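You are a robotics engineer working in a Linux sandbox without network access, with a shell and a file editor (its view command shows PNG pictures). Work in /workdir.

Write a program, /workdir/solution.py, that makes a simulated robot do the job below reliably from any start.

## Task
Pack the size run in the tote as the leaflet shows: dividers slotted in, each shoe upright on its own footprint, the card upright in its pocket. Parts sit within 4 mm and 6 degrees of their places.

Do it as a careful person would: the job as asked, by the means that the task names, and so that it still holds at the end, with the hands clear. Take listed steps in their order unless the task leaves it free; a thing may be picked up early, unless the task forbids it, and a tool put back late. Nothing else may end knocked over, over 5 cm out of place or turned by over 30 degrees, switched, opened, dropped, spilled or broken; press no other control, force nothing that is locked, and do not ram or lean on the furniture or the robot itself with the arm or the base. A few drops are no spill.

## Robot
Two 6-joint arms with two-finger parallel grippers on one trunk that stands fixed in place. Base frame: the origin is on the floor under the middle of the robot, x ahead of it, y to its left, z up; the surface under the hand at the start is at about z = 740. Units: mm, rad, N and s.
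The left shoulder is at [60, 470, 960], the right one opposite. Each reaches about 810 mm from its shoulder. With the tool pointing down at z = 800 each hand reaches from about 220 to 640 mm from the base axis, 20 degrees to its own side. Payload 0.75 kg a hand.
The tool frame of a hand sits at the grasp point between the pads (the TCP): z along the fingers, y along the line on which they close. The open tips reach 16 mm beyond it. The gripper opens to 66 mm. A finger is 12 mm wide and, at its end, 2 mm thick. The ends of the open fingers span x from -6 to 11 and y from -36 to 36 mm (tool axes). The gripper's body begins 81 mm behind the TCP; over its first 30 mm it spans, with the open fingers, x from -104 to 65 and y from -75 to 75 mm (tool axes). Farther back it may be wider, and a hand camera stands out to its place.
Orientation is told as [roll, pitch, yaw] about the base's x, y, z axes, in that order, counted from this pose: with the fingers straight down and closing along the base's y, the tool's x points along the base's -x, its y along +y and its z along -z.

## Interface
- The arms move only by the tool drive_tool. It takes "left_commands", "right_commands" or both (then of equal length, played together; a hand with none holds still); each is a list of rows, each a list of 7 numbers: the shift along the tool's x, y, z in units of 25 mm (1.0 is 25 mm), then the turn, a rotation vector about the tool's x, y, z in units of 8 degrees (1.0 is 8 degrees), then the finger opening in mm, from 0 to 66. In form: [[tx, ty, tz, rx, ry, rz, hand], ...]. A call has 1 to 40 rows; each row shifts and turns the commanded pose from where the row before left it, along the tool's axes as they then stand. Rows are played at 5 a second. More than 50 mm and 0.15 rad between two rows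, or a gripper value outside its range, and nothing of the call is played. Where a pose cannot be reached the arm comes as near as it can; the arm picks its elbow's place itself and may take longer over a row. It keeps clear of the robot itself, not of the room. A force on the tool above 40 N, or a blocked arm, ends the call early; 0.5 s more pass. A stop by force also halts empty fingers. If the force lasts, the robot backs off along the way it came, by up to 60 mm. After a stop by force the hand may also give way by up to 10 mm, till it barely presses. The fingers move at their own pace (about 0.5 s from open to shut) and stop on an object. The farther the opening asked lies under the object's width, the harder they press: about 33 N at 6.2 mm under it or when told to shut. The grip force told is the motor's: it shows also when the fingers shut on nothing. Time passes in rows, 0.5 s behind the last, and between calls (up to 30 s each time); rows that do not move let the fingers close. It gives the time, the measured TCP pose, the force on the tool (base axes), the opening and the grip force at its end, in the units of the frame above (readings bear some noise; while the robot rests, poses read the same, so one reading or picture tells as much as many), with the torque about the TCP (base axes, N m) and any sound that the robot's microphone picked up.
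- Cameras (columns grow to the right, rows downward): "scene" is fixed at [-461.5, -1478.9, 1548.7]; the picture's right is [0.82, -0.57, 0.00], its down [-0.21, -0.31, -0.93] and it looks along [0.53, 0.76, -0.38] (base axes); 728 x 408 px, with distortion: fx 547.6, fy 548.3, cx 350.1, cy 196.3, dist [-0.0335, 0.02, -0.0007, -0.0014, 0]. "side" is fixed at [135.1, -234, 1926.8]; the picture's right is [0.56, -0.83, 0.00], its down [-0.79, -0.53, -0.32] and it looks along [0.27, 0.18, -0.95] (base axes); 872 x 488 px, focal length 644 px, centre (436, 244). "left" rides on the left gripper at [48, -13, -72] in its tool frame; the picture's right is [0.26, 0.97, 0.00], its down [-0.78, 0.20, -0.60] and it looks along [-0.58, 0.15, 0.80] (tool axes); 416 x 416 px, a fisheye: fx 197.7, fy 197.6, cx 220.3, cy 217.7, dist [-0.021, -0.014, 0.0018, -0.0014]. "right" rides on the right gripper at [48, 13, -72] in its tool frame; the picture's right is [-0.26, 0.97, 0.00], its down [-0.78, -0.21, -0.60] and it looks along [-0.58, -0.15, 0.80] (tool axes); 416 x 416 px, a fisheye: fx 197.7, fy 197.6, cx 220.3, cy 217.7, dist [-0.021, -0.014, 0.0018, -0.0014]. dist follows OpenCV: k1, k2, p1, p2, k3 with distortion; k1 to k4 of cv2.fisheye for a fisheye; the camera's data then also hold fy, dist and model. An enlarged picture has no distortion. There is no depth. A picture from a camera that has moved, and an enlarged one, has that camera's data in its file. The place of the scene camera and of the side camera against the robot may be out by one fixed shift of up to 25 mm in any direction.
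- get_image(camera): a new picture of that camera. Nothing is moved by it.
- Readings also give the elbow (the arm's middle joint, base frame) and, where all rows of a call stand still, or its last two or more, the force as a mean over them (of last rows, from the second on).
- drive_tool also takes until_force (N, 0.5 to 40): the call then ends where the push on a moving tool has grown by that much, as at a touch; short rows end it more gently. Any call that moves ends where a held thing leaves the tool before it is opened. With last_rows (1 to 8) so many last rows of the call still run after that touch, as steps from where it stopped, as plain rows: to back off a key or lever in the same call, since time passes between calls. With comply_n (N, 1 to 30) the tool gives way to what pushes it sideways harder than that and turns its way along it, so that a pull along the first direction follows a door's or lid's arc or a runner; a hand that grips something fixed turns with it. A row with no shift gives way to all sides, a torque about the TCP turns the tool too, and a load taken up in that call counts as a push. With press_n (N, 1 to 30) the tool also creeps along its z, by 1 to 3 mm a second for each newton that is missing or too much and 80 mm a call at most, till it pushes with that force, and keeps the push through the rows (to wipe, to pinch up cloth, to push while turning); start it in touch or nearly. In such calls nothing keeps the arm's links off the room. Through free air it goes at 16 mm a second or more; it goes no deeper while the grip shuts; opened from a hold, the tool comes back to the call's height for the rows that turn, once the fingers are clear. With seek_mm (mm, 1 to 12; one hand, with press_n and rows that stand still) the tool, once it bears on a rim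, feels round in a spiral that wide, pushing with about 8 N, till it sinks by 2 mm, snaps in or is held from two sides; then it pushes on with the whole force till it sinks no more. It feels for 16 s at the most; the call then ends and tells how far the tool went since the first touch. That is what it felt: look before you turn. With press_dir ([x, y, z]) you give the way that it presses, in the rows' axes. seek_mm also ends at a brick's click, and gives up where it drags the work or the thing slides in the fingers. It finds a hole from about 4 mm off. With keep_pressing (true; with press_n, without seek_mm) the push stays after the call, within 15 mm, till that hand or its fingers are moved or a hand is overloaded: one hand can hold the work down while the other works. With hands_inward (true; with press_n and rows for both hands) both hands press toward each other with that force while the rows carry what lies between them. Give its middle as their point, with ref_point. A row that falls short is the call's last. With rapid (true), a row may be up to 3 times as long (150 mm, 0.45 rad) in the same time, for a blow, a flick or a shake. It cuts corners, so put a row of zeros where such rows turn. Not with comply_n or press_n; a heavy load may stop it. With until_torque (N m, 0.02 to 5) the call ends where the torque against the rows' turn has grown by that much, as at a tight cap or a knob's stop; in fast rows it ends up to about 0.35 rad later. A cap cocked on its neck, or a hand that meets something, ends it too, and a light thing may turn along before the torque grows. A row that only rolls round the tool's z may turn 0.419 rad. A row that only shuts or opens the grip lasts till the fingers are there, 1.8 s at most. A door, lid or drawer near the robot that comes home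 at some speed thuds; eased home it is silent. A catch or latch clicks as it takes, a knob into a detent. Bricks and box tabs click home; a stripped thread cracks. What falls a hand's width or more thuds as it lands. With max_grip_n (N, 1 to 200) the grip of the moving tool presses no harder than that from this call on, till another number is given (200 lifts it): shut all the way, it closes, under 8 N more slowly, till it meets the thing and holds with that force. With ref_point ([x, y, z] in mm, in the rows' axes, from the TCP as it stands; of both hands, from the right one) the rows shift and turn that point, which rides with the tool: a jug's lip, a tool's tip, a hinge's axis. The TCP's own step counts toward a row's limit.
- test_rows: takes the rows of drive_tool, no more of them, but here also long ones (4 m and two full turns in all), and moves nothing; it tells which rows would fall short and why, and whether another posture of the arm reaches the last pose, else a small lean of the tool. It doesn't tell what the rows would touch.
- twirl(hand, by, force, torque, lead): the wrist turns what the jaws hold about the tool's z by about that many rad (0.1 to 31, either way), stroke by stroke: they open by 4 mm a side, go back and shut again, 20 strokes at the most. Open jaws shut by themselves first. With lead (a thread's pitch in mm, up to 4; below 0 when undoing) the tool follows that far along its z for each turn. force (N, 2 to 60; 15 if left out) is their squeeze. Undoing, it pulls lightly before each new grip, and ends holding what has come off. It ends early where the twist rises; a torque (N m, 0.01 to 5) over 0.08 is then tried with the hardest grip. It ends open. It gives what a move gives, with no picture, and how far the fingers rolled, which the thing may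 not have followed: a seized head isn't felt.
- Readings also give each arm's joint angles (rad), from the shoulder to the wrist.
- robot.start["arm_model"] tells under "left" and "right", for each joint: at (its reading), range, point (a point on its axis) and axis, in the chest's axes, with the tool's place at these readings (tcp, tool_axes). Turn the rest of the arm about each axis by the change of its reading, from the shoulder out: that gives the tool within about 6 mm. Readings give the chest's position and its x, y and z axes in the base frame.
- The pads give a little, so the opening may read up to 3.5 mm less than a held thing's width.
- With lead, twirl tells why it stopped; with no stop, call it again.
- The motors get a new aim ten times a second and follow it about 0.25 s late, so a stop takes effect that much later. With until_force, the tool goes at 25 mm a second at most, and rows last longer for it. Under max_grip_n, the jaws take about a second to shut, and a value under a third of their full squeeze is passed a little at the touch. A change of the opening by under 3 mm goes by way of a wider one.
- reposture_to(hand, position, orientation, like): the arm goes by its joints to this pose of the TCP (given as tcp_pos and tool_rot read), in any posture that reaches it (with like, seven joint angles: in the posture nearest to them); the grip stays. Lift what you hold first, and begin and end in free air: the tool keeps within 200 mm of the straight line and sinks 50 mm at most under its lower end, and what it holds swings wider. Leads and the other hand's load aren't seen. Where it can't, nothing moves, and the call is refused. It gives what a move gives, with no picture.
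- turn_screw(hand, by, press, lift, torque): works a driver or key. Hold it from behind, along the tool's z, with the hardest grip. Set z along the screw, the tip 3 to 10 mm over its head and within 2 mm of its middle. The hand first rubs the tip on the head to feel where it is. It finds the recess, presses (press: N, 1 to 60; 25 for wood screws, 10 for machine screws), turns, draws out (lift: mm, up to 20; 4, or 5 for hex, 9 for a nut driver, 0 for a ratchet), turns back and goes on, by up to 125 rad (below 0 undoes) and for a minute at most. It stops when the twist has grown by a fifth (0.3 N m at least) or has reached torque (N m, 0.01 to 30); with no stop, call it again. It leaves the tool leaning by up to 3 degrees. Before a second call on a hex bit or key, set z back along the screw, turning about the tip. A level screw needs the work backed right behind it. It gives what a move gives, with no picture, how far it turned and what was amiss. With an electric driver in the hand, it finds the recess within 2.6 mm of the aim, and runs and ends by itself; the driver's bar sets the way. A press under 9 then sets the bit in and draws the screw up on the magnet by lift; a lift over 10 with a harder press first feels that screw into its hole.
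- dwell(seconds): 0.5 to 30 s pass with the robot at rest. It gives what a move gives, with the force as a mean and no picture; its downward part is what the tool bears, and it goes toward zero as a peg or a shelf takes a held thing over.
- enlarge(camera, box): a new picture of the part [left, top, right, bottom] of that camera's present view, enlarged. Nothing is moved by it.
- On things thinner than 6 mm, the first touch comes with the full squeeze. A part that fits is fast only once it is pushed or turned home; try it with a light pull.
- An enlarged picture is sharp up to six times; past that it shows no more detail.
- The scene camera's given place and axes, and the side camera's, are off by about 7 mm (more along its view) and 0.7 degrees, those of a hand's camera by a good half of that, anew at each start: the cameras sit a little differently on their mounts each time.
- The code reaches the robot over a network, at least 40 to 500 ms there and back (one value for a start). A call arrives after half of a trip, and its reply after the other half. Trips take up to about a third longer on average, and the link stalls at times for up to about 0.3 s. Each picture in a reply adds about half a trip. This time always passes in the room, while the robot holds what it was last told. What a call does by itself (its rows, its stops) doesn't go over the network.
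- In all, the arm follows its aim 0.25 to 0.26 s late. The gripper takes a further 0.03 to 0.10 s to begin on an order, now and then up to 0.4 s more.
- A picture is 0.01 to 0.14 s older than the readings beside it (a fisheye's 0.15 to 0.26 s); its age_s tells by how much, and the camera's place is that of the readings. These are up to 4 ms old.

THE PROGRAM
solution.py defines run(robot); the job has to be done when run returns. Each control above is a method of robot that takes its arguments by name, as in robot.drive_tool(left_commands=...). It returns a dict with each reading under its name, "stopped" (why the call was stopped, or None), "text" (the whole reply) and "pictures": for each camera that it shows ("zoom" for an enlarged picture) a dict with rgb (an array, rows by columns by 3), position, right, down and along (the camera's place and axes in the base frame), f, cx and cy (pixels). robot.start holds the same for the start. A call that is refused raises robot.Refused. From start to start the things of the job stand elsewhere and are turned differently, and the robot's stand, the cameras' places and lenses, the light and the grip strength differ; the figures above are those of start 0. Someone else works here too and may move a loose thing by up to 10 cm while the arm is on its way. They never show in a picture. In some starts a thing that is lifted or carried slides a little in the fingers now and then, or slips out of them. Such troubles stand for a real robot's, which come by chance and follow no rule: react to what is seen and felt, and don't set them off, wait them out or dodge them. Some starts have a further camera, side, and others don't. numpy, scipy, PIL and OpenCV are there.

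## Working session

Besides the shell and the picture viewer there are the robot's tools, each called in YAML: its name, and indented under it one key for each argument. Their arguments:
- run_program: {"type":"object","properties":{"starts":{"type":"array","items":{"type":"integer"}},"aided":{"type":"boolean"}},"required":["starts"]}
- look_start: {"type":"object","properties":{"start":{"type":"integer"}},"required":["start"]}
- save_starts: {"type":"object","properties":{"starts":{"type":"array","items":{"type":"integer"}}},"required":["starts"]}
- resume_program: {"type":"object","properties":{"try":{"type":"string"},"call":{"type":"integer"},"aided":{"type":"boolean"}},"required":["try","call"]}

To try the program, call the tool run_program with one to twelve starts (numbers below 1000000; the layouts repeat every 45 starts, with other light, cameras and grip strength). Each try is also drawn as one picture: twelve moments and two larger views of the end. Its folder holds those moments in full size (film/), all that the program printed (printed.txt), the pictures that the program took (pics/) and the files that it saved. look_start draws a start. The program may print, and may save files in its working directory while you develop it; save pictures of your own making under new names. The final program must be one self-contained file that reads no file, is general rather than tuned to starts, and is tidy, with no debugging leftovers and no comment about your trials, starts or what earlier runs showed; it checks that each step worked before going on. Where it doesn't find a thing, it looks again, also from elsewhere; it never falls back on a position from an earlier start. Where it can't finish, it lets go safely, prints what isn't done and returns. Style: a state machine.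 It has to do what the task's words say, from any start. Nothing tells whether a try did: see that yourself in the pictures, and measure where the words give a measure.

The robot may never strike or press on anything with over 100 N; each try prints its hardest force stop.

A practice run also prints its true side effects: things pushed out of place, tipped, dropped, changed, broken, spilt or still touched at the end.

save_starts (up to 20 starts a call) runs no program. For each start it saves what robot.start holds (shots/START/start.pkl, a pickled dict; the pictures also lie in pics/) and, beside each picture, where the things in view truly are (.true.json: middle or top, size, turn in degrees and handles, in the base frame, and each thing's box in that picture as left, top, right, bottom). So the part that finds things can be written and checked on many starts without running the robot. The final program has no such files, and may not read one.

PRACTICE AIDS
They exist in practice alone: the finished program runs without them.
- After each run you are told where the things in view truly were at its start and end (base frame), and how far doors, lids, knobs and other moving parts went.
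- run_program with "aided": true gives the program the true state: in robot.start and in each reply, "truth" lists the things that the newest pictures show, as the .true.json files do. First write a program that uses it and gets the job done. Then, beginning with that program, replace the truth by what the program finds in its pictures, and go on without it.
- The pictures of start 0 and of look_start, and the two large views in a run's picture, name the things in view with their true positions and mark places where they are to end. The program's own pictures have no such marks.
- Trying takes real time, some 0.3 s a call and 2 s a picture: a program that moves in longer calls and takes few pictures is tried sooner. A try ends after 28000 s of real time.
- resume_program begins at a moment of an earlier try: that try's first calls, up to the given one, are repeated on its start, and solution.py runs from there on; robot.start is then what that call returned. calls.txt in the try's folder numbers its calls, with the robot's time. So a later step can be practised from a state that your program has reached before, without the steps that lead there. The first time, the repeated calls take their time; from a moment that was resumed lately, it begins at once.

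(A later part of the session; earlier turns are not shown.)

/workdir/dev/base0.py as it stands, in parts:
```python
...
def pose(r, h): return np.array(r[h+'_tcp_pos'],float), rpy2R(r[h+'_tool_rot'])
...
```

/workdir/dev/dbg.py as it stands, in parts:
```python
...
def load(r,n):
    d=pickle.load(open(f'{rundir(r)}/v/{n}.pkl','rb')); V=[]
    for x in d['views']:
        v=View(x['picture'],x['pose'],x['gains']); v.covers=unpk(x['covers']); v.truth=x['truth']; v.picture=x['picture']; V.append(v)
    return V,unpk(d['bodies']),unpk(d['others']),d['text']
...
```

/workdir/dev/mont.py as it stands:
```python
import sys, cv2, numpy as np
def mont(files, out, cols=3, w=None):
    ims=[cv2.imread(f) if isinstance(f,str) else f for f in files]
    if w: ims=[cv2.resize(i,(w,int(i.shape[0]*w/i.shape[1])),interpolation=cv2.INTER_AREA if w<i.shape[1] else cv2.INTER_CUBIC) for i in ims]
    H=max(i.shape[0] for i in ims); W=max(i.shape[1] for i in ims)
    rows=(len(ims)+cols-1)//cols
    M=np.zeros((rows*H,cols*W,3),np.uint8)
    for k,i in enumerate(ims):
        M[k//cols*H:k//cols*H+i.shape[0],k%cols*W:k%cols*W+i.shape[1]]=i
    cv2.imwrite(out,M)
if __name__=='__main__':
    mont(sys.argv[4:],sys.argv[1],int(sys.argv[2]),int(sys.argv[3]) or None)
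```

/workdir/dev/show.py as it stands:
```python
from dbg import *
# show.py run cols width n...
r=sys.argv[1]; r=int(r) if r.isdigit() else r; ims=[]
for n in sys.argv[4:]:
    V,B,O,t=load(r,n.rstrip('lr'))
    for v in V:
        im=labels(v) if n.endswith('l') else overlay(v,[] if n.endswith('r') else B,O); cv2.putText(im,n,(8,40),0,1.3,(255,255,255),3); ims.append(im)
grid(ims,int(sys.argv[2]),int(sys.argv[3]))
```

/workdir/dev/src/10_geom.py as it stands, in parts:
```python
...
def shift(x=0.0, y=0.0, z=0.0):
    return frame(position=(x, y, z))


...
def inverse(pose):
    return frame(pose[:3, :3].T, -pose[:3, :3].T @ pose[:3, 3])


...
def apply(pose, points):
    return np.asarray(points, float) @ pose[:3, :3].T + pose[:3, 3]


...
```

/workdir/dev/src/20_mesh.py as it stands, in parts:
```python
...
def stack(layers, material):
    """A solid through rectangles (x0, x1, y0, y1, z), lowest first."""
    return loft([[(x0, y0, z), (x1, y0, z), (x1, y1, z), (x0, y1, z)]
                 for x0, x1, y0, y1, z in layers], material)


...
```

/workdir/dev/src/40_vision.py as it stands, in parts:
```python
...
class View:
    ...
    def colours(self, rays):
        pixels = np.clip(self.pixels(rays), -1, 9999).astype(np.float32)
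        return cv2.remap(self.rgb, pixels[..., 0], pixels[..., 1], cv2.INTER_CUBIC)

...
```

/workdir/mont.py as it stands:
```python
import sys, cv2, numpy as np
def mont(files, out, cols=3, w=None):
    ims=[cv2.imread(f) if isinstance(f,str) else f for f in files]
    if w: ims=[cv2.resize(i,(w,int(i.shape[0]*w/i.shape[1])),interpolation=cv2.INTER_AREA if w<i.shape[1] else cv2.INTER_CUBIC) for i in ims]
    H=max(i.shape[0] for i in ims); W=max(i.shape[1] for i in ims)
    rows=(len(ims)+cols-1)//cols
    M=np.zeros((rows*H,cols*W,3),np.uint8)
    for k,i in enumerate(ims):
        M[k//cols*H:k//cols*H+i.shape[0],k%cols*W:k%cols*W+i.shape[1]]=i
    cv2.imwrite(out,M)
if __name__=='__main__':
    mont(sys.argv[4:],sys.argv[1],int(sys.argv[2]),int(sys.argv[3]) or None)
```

```bash
cd /workdir
mkdir -p dev/v1 && cp dev/src/*.py dev/v1/; grep  'plan [0-9]\|  check\|  load\|refit\|  gap\|level\|END\| ! ' runs/018_start4/log.txt | cut -c1-230
```

```text
128 0s plan 3.12 [left at [-14.   0.  42.] pitch 30 roll 0 flip 0 -> [0. 0. 4.] 0 ] 
131 258s   refit middle long divider 0.55 126 [-0.46  0.18 -0.13  0.3  -0.22 -0.39] [v0]
138 266s   gap 1.7 3.000000000000021 
139 268s   gap 1.7 
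144 277s   load middle long divider 0.96 133 [-0.13 -1.31  0.26  0.62  0.06 -0.6 ] [0.36 0.12 0.24 0.11 0.18 0.13] est [  1.3   0.4 118.4] -0.2 1.0 true [  1.5   1.  118. ] 0.0 1 [v1]
151 283s   load middle long divider 0.96 132 [ 0.69  0.11 -0.04 -0.    0.01  0.08] [0.35 0.12 0.23 0.1  0.16 0.11] est [ -0.5  -0.7 113. ] -0.0 1.6 true [ -0.5   0.  113. ] 0.0 2 [v2]
157 290s   level [-6.2 10.8  2.1] est [ 0.5  1.7 94.5] -0.2 1.1 true [ 0.5  2.  94. ] 0.0 2 
173 306s   check middle long divider 0.79 98 [ 0.61  4.96 -3.92  4.65 -0.35 -0.05] [0.94 0.29 0.37 0.31 0.22 0.06] est [ 0.4  2.5 30. ] -0.1 4.7 true [-0.5  0.  34. ] 0.0 0 [v3]
173 306s plan 2.55 [left at [-14.   0.  42.] pitch 0 roll 0 flip 0 -> [ 0. 81.  4.] 0 ] 
176 312s   refit left long divider 0.59 177 [ 0.6   0.95 -0.63 -0.13 -0.03  0.08] [v4]
183 320s   gap 1.9 3.000000000000021 
184 322s   gap 1.9 
189 328s   load left long divider 0.94 173 [-0.74 -0.64 -0.05 -0.3   0.19 -0.6 ] [0.31 0.1  0.22 0.08 0.16 0.12] est [  1.   83.7 115.6] -0.3 0.4 true [  1.5  84.  116. ] 0.0 1 [v5]
194 332s   load left long divider 0.91 163 [ 0.53  0.47 -1.16  0.05 -0.19  0.01] [0.31 0.1  0.23 0.08 0.16 0.11] est [ -0.4  82.7 111.2] 0.1 1.8 true [ -0.5  83.  111. ] 0.0 2 [v6]
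199 337s   level [ 12.6 -14.   -0.3] est [ 1.8 80.9 99.2] 0.1 0.9 true [  1.5  81.  100. ] 0.0 1 
214 352s   check left long divider 0.93 212 [-0.26 -0.6   0.53  0.27  0.2   0.03] [0.49 0.14 0.29 0.14 0.17 0.06] est [-0.2 80.3 34.5] 0.0 0.3 true [ 0.5 80.  34. ] 0.0 0 [v7]
214 352s plan 2.8 [left at [-14.   0.  44.] pitch 20 roll 0 flip 0 -> [0. 0. 4.] -90 ] 
217 358s   refit cross divider 0.85 175 [ 0.08  0.07 -0.43 -0.07  0.13 -0.16] [v8]
224 366s   gap 2.0 3.0000000000000195 
225 368s   gap 2.0 
230 377s   load cross divider 0.94 163 [ 0.12  0.55  0.17 -0.26 -0.51 -0.68] [0.22 0.11 0.22 0.09 0.16 0.13] est [  0.3  -0.4 119.4] -90.9 0.6 true [  0.5   0.  120. ] -91.0 0 [v9]
235 381s   load cross divider 0.9 153 [-0.23 -0.08  0.08 -0.06 -0.05  0.05] [0.22 0.11 0.22 0.09 0.16 0.12] est [ -0.    2.6 113.8] -89.8 1.9 true [ -0.5   3.  114. ] -90.0 2 [v10]
242 389s   level [-1.7  2.2  1.8] est [-1.  -0.  90.7] -90.1 1.4 true [-1.5  0.  91. ] -90.0 2 
255 402s   check cross divider 0.89 170 [ 1.19  0.68 -0.16 -0.25 -0.25 -0.21] [0.5  0.11 0.25 0.13 0.16 0.06] est [ 0.8 -1.1 33.8] -90.2 0.4 true [ 0.5 -1.  34. ] -90.0 0 [v11]
255 402s plan 2.94 [right at [-17.   0.  39.] pitch 10 roll 4 flip 0 -> [-87. 122.   4.] 0 ] 
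258 409s   refit left pink shoe 0.93 137 [ 0.63  0.35 -1.    0.17  0.21 -0.03] [v12]
268 420s   gap 40.7 39.936 
269 422s   gap 40.7 
274 430s   load left pink shoe 0.89 314 [-0.41  1.49  0.85  0.55 -0.17  0.19] [0.07 0.08 0.13 0.22 0.13 0.16] est [-84.1 121.6 121.1] 0.0 0.2 true [-83.5 121.  121. ] -1.0 0 [v13]
292 449s   check left pink shoe 0.81 186 [ 0.96  0.66  0.28  1.33 -0.11 -1.18] [0.18 0.34 0.21 0.54 0.19 0.33] est [-86.2 121.4  35.5] -1.2 1.3 true [-86.5 122.   35. ] -1.0 0 [v14]
292 449s plan 2.5 [right at [-17.   0.  39.] pitch 0 roll 0 flip 0 -> [-87.  40.   4.] 0 ] 
295 456s   refit right pink shoe 0.9 124 [-0.78  1.08 -0.77  0.05  0.76  0.69] [v15]
304 466s   gap 39.9 39.936 
305 468s   gap 39.9 
310 475s   load right pink shoe 0.83 315 [ 0.77  1.72  1.19  0.43 -0.35 -1.06] [0.06 0.06 0.12 0.19 0.12 0.11] est [-84.9  41.6 122.9] -1.3 0.5 true [-84.5  42.  123. ] -1.0 0 [v16]
325 492s   check right pink shoe 0.82 207 [-0.59  0.8   0.34  0.27 -0.02  0.02] [0.16 0.3  0.18 0.44 0.17 0.23] est [-87.7  41.2  35.5] 0.0 0.3 true [-87.5  41.   35. ] 0.0 0 [v17]
325 492s plan 3.27 [left at [-18.   0.  42.] pitch 20 roll -4 flip 0 -> [-87. -40.   4.] 0 ] 
328 500s   refit left yellow shoe 0.6 90 [ 0.01  1.21 -1.96 -0.18  0.3  -0.35] [v18]
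336 509s   gap 43.1 42.624 
337 512s   gap 43.1 
342 523s   load left yellow shoe 0.83 314 [-0.07 -1.22  1.37 -0.3   0.23  0.61] [0.06 0.08 0.1  0.2  0.1  0.13] est [-85.9 -40.7 127.6] 0.7 0.5 true [-85.5 -41.  128. ] 1.0 1 [v19]
362 544s   check left yellow shoe 0.65 162 [ 0.38 -0.69 -0.44 -0.42 -0.22  0.14] [0.18 0.27 0.19 0.4  0.18 0.21] est [-86.8 -40.9  36.9] 0.1 0.5 true [-87.5 -41.   37. ] 0.0 0 [v20]
362 544s plan 2.5 [right at [-18.   0.  42.] pitch 0 roll 0 flip 0 -> [ -87. -122.    4.] 0 ] 
365 556s   refit right yellow shoe 0.58 93 [ 1.52  0.2  -0.19 -0.75  0.1   0.16] [v21]
373 565s   gap 43.0 42.624 
374 568s   gap 43.0 
379 577s   load right yellow shoe 0.81 295 [ 1.51 -1.13 -0.47  0.58 -0.07 -0.03] [0.07 0.06 0.13 0.2  0.12 0.12] est [ -86.3 -122.2  124.2] 0.0 0.4 true [ -87.5 -122.   124. ] 0.0 1 [v22]
394 594s   check right yellow shoe 0.77 199 [-0.46 -0.61 -0.    0.92 -0.14 -0.34] [0.17 0.33 0.19 0.45 0.17 0.22] est [ -87.6 -122.6   37.3] -0.3 0.9 true [ -88.5 -124.    37. ] 0.0 0 [v23]
394 594s plan 10.54 [right at [-19.   0.  46.] pitch 30 roll 0 flip 0 -> [86. 40.  4.] 0 ] [left at [-19.   0.  50.] pitch 30 roll -4 flip 0 -> [-135.  310.    0.] -60 ] [left at [-19.   0.  46.] pitch 10 roll 0 flip 0 -> [ 86. 12
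397 600s   refit left green shoe 0.82 131 [ 0.61  0.3  -0.99 -0.33  0.14  0.56] [v24]
409 614s   gap 46.0 45.312 
410 616s   gap 46.0 
415 624s   load left green shoe 0.86 315 [ 0.74  1.81  2.14  0.22  0.2  -0.2 ] [0.08 0.07 0.08 0.14 0.09 0.12] est [ 88.9  40.9 129.1] -0.5 0.2 true [ 89.5  40.  129. ] -1.0 0 [v25]
432 641s   check left green shoe 0.74 209 [ 0.03 -0.18  0.24  0.64  0.13 -0.38] [0.18 0.22 0.17 0.29 0.16 0.19] est [86.6 39.9 39.6] -0.4 0.6 true [86.5 40.  39. ] 0.0 0 [v26]
432 641s plan 7.04 [left at [-19.   0.  50.] pitch 30 roll -4 flip 0 -> [-135.  310.    0.] -60 ] [left at [-19.   0.  46.] pitch 10 roll 0 flip 0 -> [ 86. 122.   4.] 0 ] 
435 650s   refit left green shoe 0.63 98 [-2.   -0.02 -0.15 -0.46 -0.02 -0.16] [v27]
444 660s   gap 44.8 45.312 
445 663s   gap 44.8 
450 673s   load left green shoe 0.78 312 [-0.46  0.37 -1.83 -0.05  0.05 -0.15] [0.07 0.07 0.12 0.16 0.08 0.11] est [-135.4  311.4  126.2] -60.1 0.1 true [-133.5  311.   126. ] -60.0 0 [v28]
465 689s   check left green shoe 0.85 319 [ 1.05  0.16 -0.79  0.34 -0.3   0.29] [0.16 0.2  0.18 0.29 0.16 0.15] est [-134.6  309.2   34.6] -59.7 0.4 true [-133.5  309.    35. ] -60.0 0 [v29]
465 689s plan 2.61 [left at [-19.   0.  46.] pitch 10 roll 0 flip 0 -> [ 86. 122.   4.] 0 ] 
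468 696s   refit left green shoe 0.72 126 [ 0.78  0.3   0.57  0.16 -0.07 -0.27] [v30]
476 705s   gap 45.6 45.312 
477 707s   gap 45.6 
482 715s   load left green shoe 0.78 337 [ 0.78 -1.05 -0.15 -0.72 -0.04  0.45] [0.05 0.06 0.11 0.22 0.15 0.12] est [ 87.  121.3 125.2] 1.0 0.5 true [ 87.5 121.  126. ] 1.0 0 [v31]
499 733s   check left green shoe 0.78 221 [-0.45 -0.16  0.96 -0.25  0.16  0.21] [0.22 0.35 0.2  0.48 0.2  0.24] est [ 85.6 121.5  40.4] 0.2 0.3 true [ 86.5 122.   39. ] 0.0 0 [v32]
499 733s plan 6.0 [right at [-19.   0.  46.] pitch 0 roll 0 flip 0 -> [-135. -235.    0.] 0 ] [right at [-19.   0.  46.] pitch 30 roll 0 flip 0 -> [86. 40.  4.] 0 ] 
502 743s   refit right green shoe 0.76 116 [ 1.57  0.52 -0.96  0.47 -0.9   0.05] [v33]
510 752s   gap 45.6 45.312 
511 754s   gap 45.6 
516 767s   load right green shoe 0.86 356 [ 0.97 -2.25 -2.14 -0.24 -0.37  0.5 ] [0.06 0.07 0.13 0.25 0.12 0.12] est [-135.3 -235.8  126.6] 0.6 0.3 true [-135.5 -235.   127. ] 1.0 0 [v34]
535 786s   check right green shoe 0.86 299 [ 0.6   0.11 -0.35 -0.52  0.02  0.23] [0.16 0.26 0.18 0.34 0.17 0.19] est [-134.4 -234.6   35. ] 0.2 0.5 true [-134.5 -234.    35. ] 0.0 0 [v35]
535 786s plan 3.5 [right at [-19.   0.  46.] pitch 30 roll 0 flip 0 -> [86. 40.  4.] 0 ] 
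538 792s   refit right green shoe 0.77 134 [-1.43  1.53 -0.01  0.21 -0.09 -0.1 ] [v36]
546 801s   gap 45.4 45.312 
547 804s   gap 45.4 
552 812s   load right green shoe 0.82 298 [ 1.2  -0.4   0.48  0.24  0.24 -0.01] [0.08 0.07 0.09 0.17 0.1  0.11] est [ 88.   37.9 123. ] 0.0 0.3 true [ 88.5  38.  123. ] 0.0 0 [v37]
573 833s   check right green shoe 0.75 209 [-0.57 -0.58 -0.04  0.26  0.03 -0.26] [0.18 0.26 0.18 0.33 0.16 0.21] est [85.4 39.8 39.4] -0.3 0.3 true [85.5 39.  39. ] 0.0 0 [v38]
573 833s plan 2.98 [right at [-20.   0.  49.] pitch 5 roll 0 flip 1 -> [ 86. -40.   4.] 0 ] 
576 841s   refit left red shoe 0.93 151 [-0.19  0.74 -0.97  0.15  0.05  0.04] [v39]
583 849s   gap 48.7 48.0 
584 852s   gap 48.7 
589 863s   load left red shoe 0.78 314 [ 0.69 -0.96  0.72  1.68 -0.39 -0.62] [0.07 0.08 0.12 0.33 0.11 0.16] est [ 87.9 -41.8 128.1] -0.4 1.6 true [ 87.5 -42.  128. ] 0.0 0 [v40]
606 882s   check left red shoe 0.74 192 [0.45 0.01 0.91 0.52 0.27 0.73] [0.2  0.31 0.18 0.37 0.17 0.22] est [ 86.5 -40.8  42.4] 0.7 0.6 true [ 85.5 -42.   41. ] 1.0 0 [v41]
606 882s plan 10.58 [left at [-20.   0.  49.] pitch 0 roll 0 flip 0 -> [-100.  260.    0.] 90 ] [right at [-20.   0.  49.] pitch 40 roll -8 flip 0 -> [-135. -215.    0.] 180 ] [right at [-20.   0.  49.] pitch 0 roll 0 flip 0 -> [ 
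609 892s   refit right red shoe 0.85 153 [-0.5   0.36 -0.63  0.02  0.32 -0.09] [v42]
616 900s   gap 48.3 48.0 
617 903s   gap 48.3 
622 910s   load right red shoe 0.68 273 [-0.35  1.73 -0.61 -0.86 -0.41  0.06] [0.06 0.07 0.1  0.18 0.11 0.12] est [-101.2  260.4  127.7] 90.2 0.9 true [-99.5 260.  127. ] 90.0 1 [v43]
637 927s   check right red shoe 0.87 295 [-0.69 -0.56 -0.69 -0.56 -0.13 -0.06] [0.19 0.19 0.22 0.27 0.15 0.17] est [-99.8 259.2  36.8] 89.9 0.6 true [-98.5 259.   37. ] 90.0 0 [v44]
637 927s plan 5.2 [right at [-20.   0.  53.] pitch 40 roll -4 flip 0 -> [  86. -122.    4.] 0 ] 
640 934s   refit right red shoe 0.87 161 [-0.62 -0.33  0.48 -0.03 -0.05 -0.06] [v45]
648 943s   gap 48.1 48.0 
649 946s   gap 48.1 
654 958s   load right red shoe 0.72 336 [ 1.33 -1.22 -0.04  0.47  0.12 -0.83] [0.08 0.09 0.08 0.15 0.08 0.12] est [  87.3 -125.   128.6] -1.2 0.3 true [  87.5 -125.   129. ] 0.0 0 [v46]
674 983s   check right red shoe 0.88 244 [-1.61  0.29  0.42 -0.37 -0.02  0.46] [0.19 0.25 0.16 0.31 0.13 0.18] est [  84.3 -121.    41.9] 0.5 0.4 true [  85.5 -122.    41. ] 0.0 0 [v47]
674 983s plan 2.5 [left at [ 0.  0. 54.] pitch 0 roll 0 flip 0 -> [-177.    0.   24.] -90 ] 
677 994s   refit card 0.68 76 [-0.48  0.1  -0.86 -0.06  0.95  0.17] [v48]
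683 1001s   gap 0.2 1.8 
684 1003s   gap 0.2 
689 1016s   load card 0.7 104 [-0.73  2.3  -2.15 -0.1   0.22 -0.39] [0.15 0.1  0.15 0.09 0.27 0.22] est [-176.5   -0.   122.2] -90.6 0.1 true [-176.5   -1.   125. ] 89.0 0 [v49]
692 1019s   load card 0.86 108 [ 0.44 -0.54  1.82  0.16 -0.08 -0.16] [0.12 0.12 0.2  0.14 0.22 0.22] est [-184.1   -1.5  111.5] -89.9 0.5 true [-184.5   -2.   113. ] 90.0 0 [v50]
710 1037s   check card 0.86 86 [-0.34  0.98  4.19  0.16  0.08 -0.24] [0.34 0.11 0.19 0.13 0.4  0.14] est [-176.4    0.3   58.2] -90.2 0.2 true [-176.5   -1.    60. ] 90.0 0 [v51]
710 1037s END real 949 sim 734 cpu 46 
```

View /workdir/runs/018_start4/film.png

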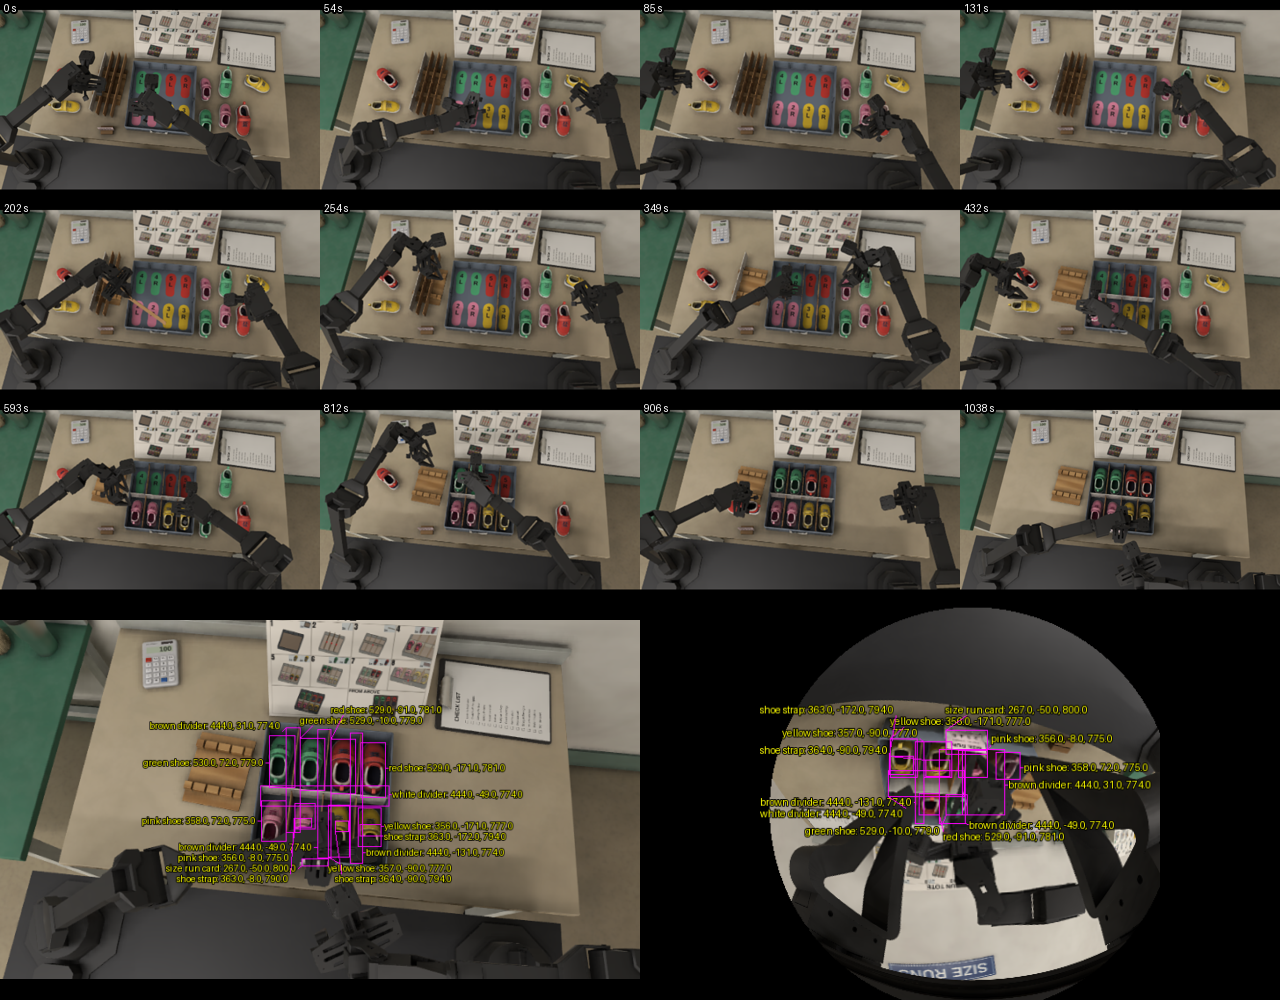

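```bash
cd /workdir && tail -42 runs/018_start4/log.txt | grep -v anchor | cut -c1-120; python3 dev/show.py 4 2 750 50 51 && echo ok
```

```text
674 983s   check right red shoe 0.88 244 [-1.61  0.29  0.42 -0.37 -0.02  0.46] [0.19 0.25 0.16 0.31 0.13 0.18] est [  84
674 983s == choose right red shoe 
674 983s == plan card 
674 983s plan 2.5 [left at [ 0.  0. 54.] pitch 0 roll 0 flip 0 -> [-177.    0.   24.] -90 ] 
674 983s == pick card 
677 994s   refit card 0.68 76 [-0.48  0.1  -0.86 -0.06  0.95  0.17] [v48]
679 997s     lower 28 stray 0.4 lag -0.5 [ 0.2 -1.3  2.2] 23.7 
680 998s     lower 18 stray 1.0 lag 0.3 [ 1.1 -0.9  2.6] 23.7 
681 998s     lower 9 stray 1.5 lag -0.3 [ 0.3 -1.6  2.3] 23.7 
682 999s     lower 0 stray 0.7 lag 0.3 [ 0.2 -0.2  2.1] 23.7 
682 999s     settle 0.7 0.3 
683 1001s   gap 0.2 1.8 
684 1003s   gap 0.2 
684 1003s == carry card 
689 1016s   load card 0.7 104 [-0.73  2.3  -2.15 -0.1   0.22 -0.39] [0.15 0.1  0.15 0.09 0.27 0.22] est [-176.5   -0.   
689 1016s == pocket card 
692 1019s   load card 0.86 108 [ 0.44 -0.54  1.82  0.16 -0.08 -0.16] [0.12 0.12 0.2  0.14 0.22 0.22] est [-184.1   -1.5 
693 1021s     lower 12 stray 1.2 lag -1.1 [ 0.5 -1.8  2.6] 0.2 
694 1022s     lower 5 stray 1.3 lag 0.4 [ 0.6 -2.3  2.7] 0.2 
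695 1023s     lower 0 stray 1.0 lag -0.3 [ 1.4 -1.8  2.4] 0.2 
695 1023s     settle 4.1 -0.3 
696 1024s     settle 2.1 -0.6 
697 1025s     settle 0.7 -0.5 
698 1026s     lower 5 stray 1.4 lag -1.1 [-1.1  1.6  2. ] 0.2 
699 1027s     lower 0 stray 1.2 lag -0.0 [-0.9  2.9  1.8] 0.2 
700 1028s     lower 22 stray 0.7 lag 0.7 [ 1.5 -1.7  2. ] 0.2 
701 1028s     lower 15 stray 0.9 lag -0.2 [-0.2 -1.   2.8] 0.2 
702 1029s     lower 7 stray 1.3 lag 0.5 [ 1.  -0.9  3.5] 0.2 
703 1030s     lower 0 stray 1.1 lag 4.2 [-2.   3.9  8.9] 0.2 
704 1031s     lower 0 stray 1.8 lag 3.8 [ 1.  -3.6 15.8] 0.2 
704 1031s == release card 
708 1037s == check card 
710 1037s   check card 0.86 86 [-0.34  0.98  4.19  0.16  0.08 -0.24] [0.34 0.11 0.19 0.13 0.4  0.14] est [-176.4    0.3 
710 1037s == choose card 
710 1037s END real 949 sim 734 cpu 46 
ok
```

View /workdir/tmp/a.png

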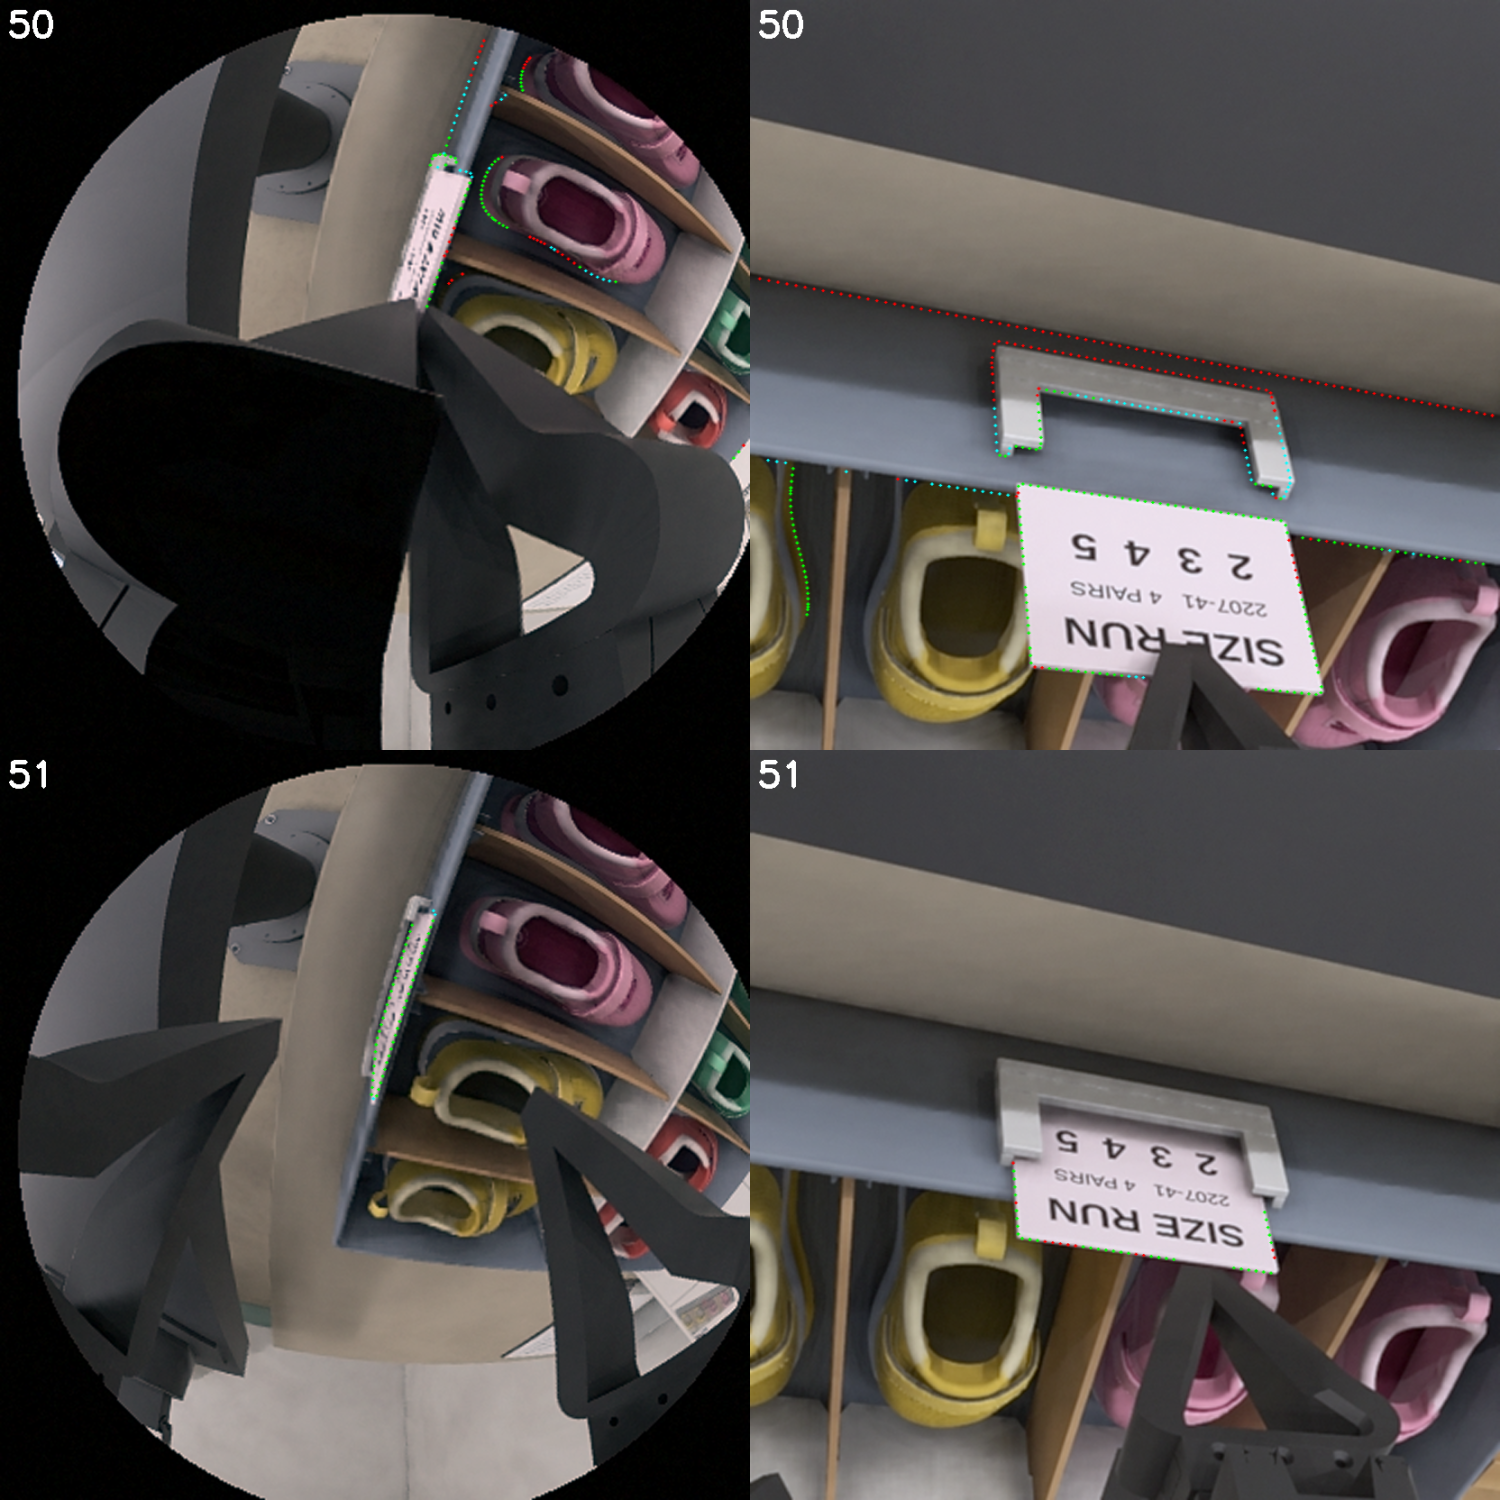

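```bash
cd /workdir && grep anchor runs/018_start4/log.txt | tail -22; cat > dev/t14.py <<'E'
from dbg import *
ims=[]
for n in (50,51):
  V,B,O,t=load('018_start4',n); v=V[1]; v.pose=shift(z=1.6)@v.pose; print(v.pose[:3,3]); row=[]
  for x in (-182.5,-176):
    k=7; ys=np.arange(55,-55,-1/k); zs=np.arange(100,0,-1/k)
    G=np.stack(np.meshgrid([x],ys,zs,indexing='ij'),-1)[0].transpose(1,0,2)
    im=np.ascontiguousarray((255*np.clip(v.colours(apply(inverse(v.pose),G))[...,::-1]/255,0,1)**.7).astype(np.uint8))
    for z in range(10,100,10): cv2.line(im,(0,(100-z)*k),(90,(100-z)*k),(0,255,0),1); cv2.line(im,(370,(100-z)*k),(400,(100-z)*k),(0,255,0),1); cv2.putText(im,str(z),(2,(100-z)*k-2),0,.5,(0,255,0))
    for y in (-40,-30,0,30,40): cv2.line(im,((55-y)*k,200),((55-y)*k,330),(0,0,255),1)
    row.append(im)
  ims.append(np.hstack(row))
cv2.imwrite('tmp/a.png',np.vstack(ims))
E
python3 dev/t14.py
```

```text
552 812s     anchor 0.91 149 [ 1.5  -1.12 -1.21  0.04 -0.15 -0.16] 
552 812s     anchor 0.9 221 [ 0.48 -1.39 -1.78 -0.27 -0.03  0.07] 
573 833s     anchor 0.88 142 [ 1.29 -1.09 -1.13 -0.09 -0.27  0.06] 
573 833s     anchor 0.93 190 [ 0.52 -1.23 -0.97 -0.08 -0.15 -0.02] 
589 863s     anchor 0.83 181 [-0.38  0.56  1.59  0.01  0.24  0.03] 
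589 863s     anchor 0.96 156 [-0.41 -1.46 -1.13 -0.07 -0.08 -0.06] 
606 882s     anchor 0.83 198 [ 0.8   0.46  1.71 -0.03  0.02  0.1 ] 
606 882s     anchor 0.98 119 [ 0.2  -1.48 -3.33 -0.25 -0.11 -0.1 ] 
622 910s     anchor 0.51 29 [-0.5  -0.07 -0.03 -0.13 -0.11  0.02] 
622 910s     anchor 0.97 114 [ 0.35 -0.58 -0.12  0.07  0.02  0.15] 
637 927s     anchor 0.49 34 [-0.3  -0.6   0.67 -0.15 -0.18  0.16] 
637 927s     anchor 0.98 112 [ 0.78 -0.3  -0.05 -0.06  0.01  0.24] 
654 958s     anchor 0.92 82 [ 0.13 -0.24 -1.87  0.3   0.18  0.07] 
654 958s     anchor 1.0 100 [-1.72 -1.13 -1.3  -0.08  0.2  -0.2 ] 
674 983s     anchor 0.89 96 [-0.59 -0.59  0.    0.08 -0.14  0.03] 
674 983s     anchor 1.0 129 [-2.27 -0.26 -1.94 -0.22  0.24  0.03] 
689 1016s     anchor 0.57 81 [-1.27 -0.52 -1.76 -0.04 -0.03  0.15] 
689 1016s     anchor 0.41 133 [ 1.53 -0.5  -0.48  0.06 -0.12  0.06] 
692 1019s     anchor 0.51 57 [-0.71 -1.43 -0.84 -0.06 -0.01 -0.01] 
692 1019s     anchor 0.35 101 [ 1.43 -0.17 -1.38 -0.01 -0.12  0.08] 
710 1037s     anchor 0.66 142 [-0.77 -1.07 -0.58  0.13  0.07  0.07] 
710 1037s     anchor 0.34 99 [ 0.8   0.12 -1.91 -0.    0.05  0.23] 
[-397.1   -86.58  337.45]
[-397.16  -85.22  338.65]
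```

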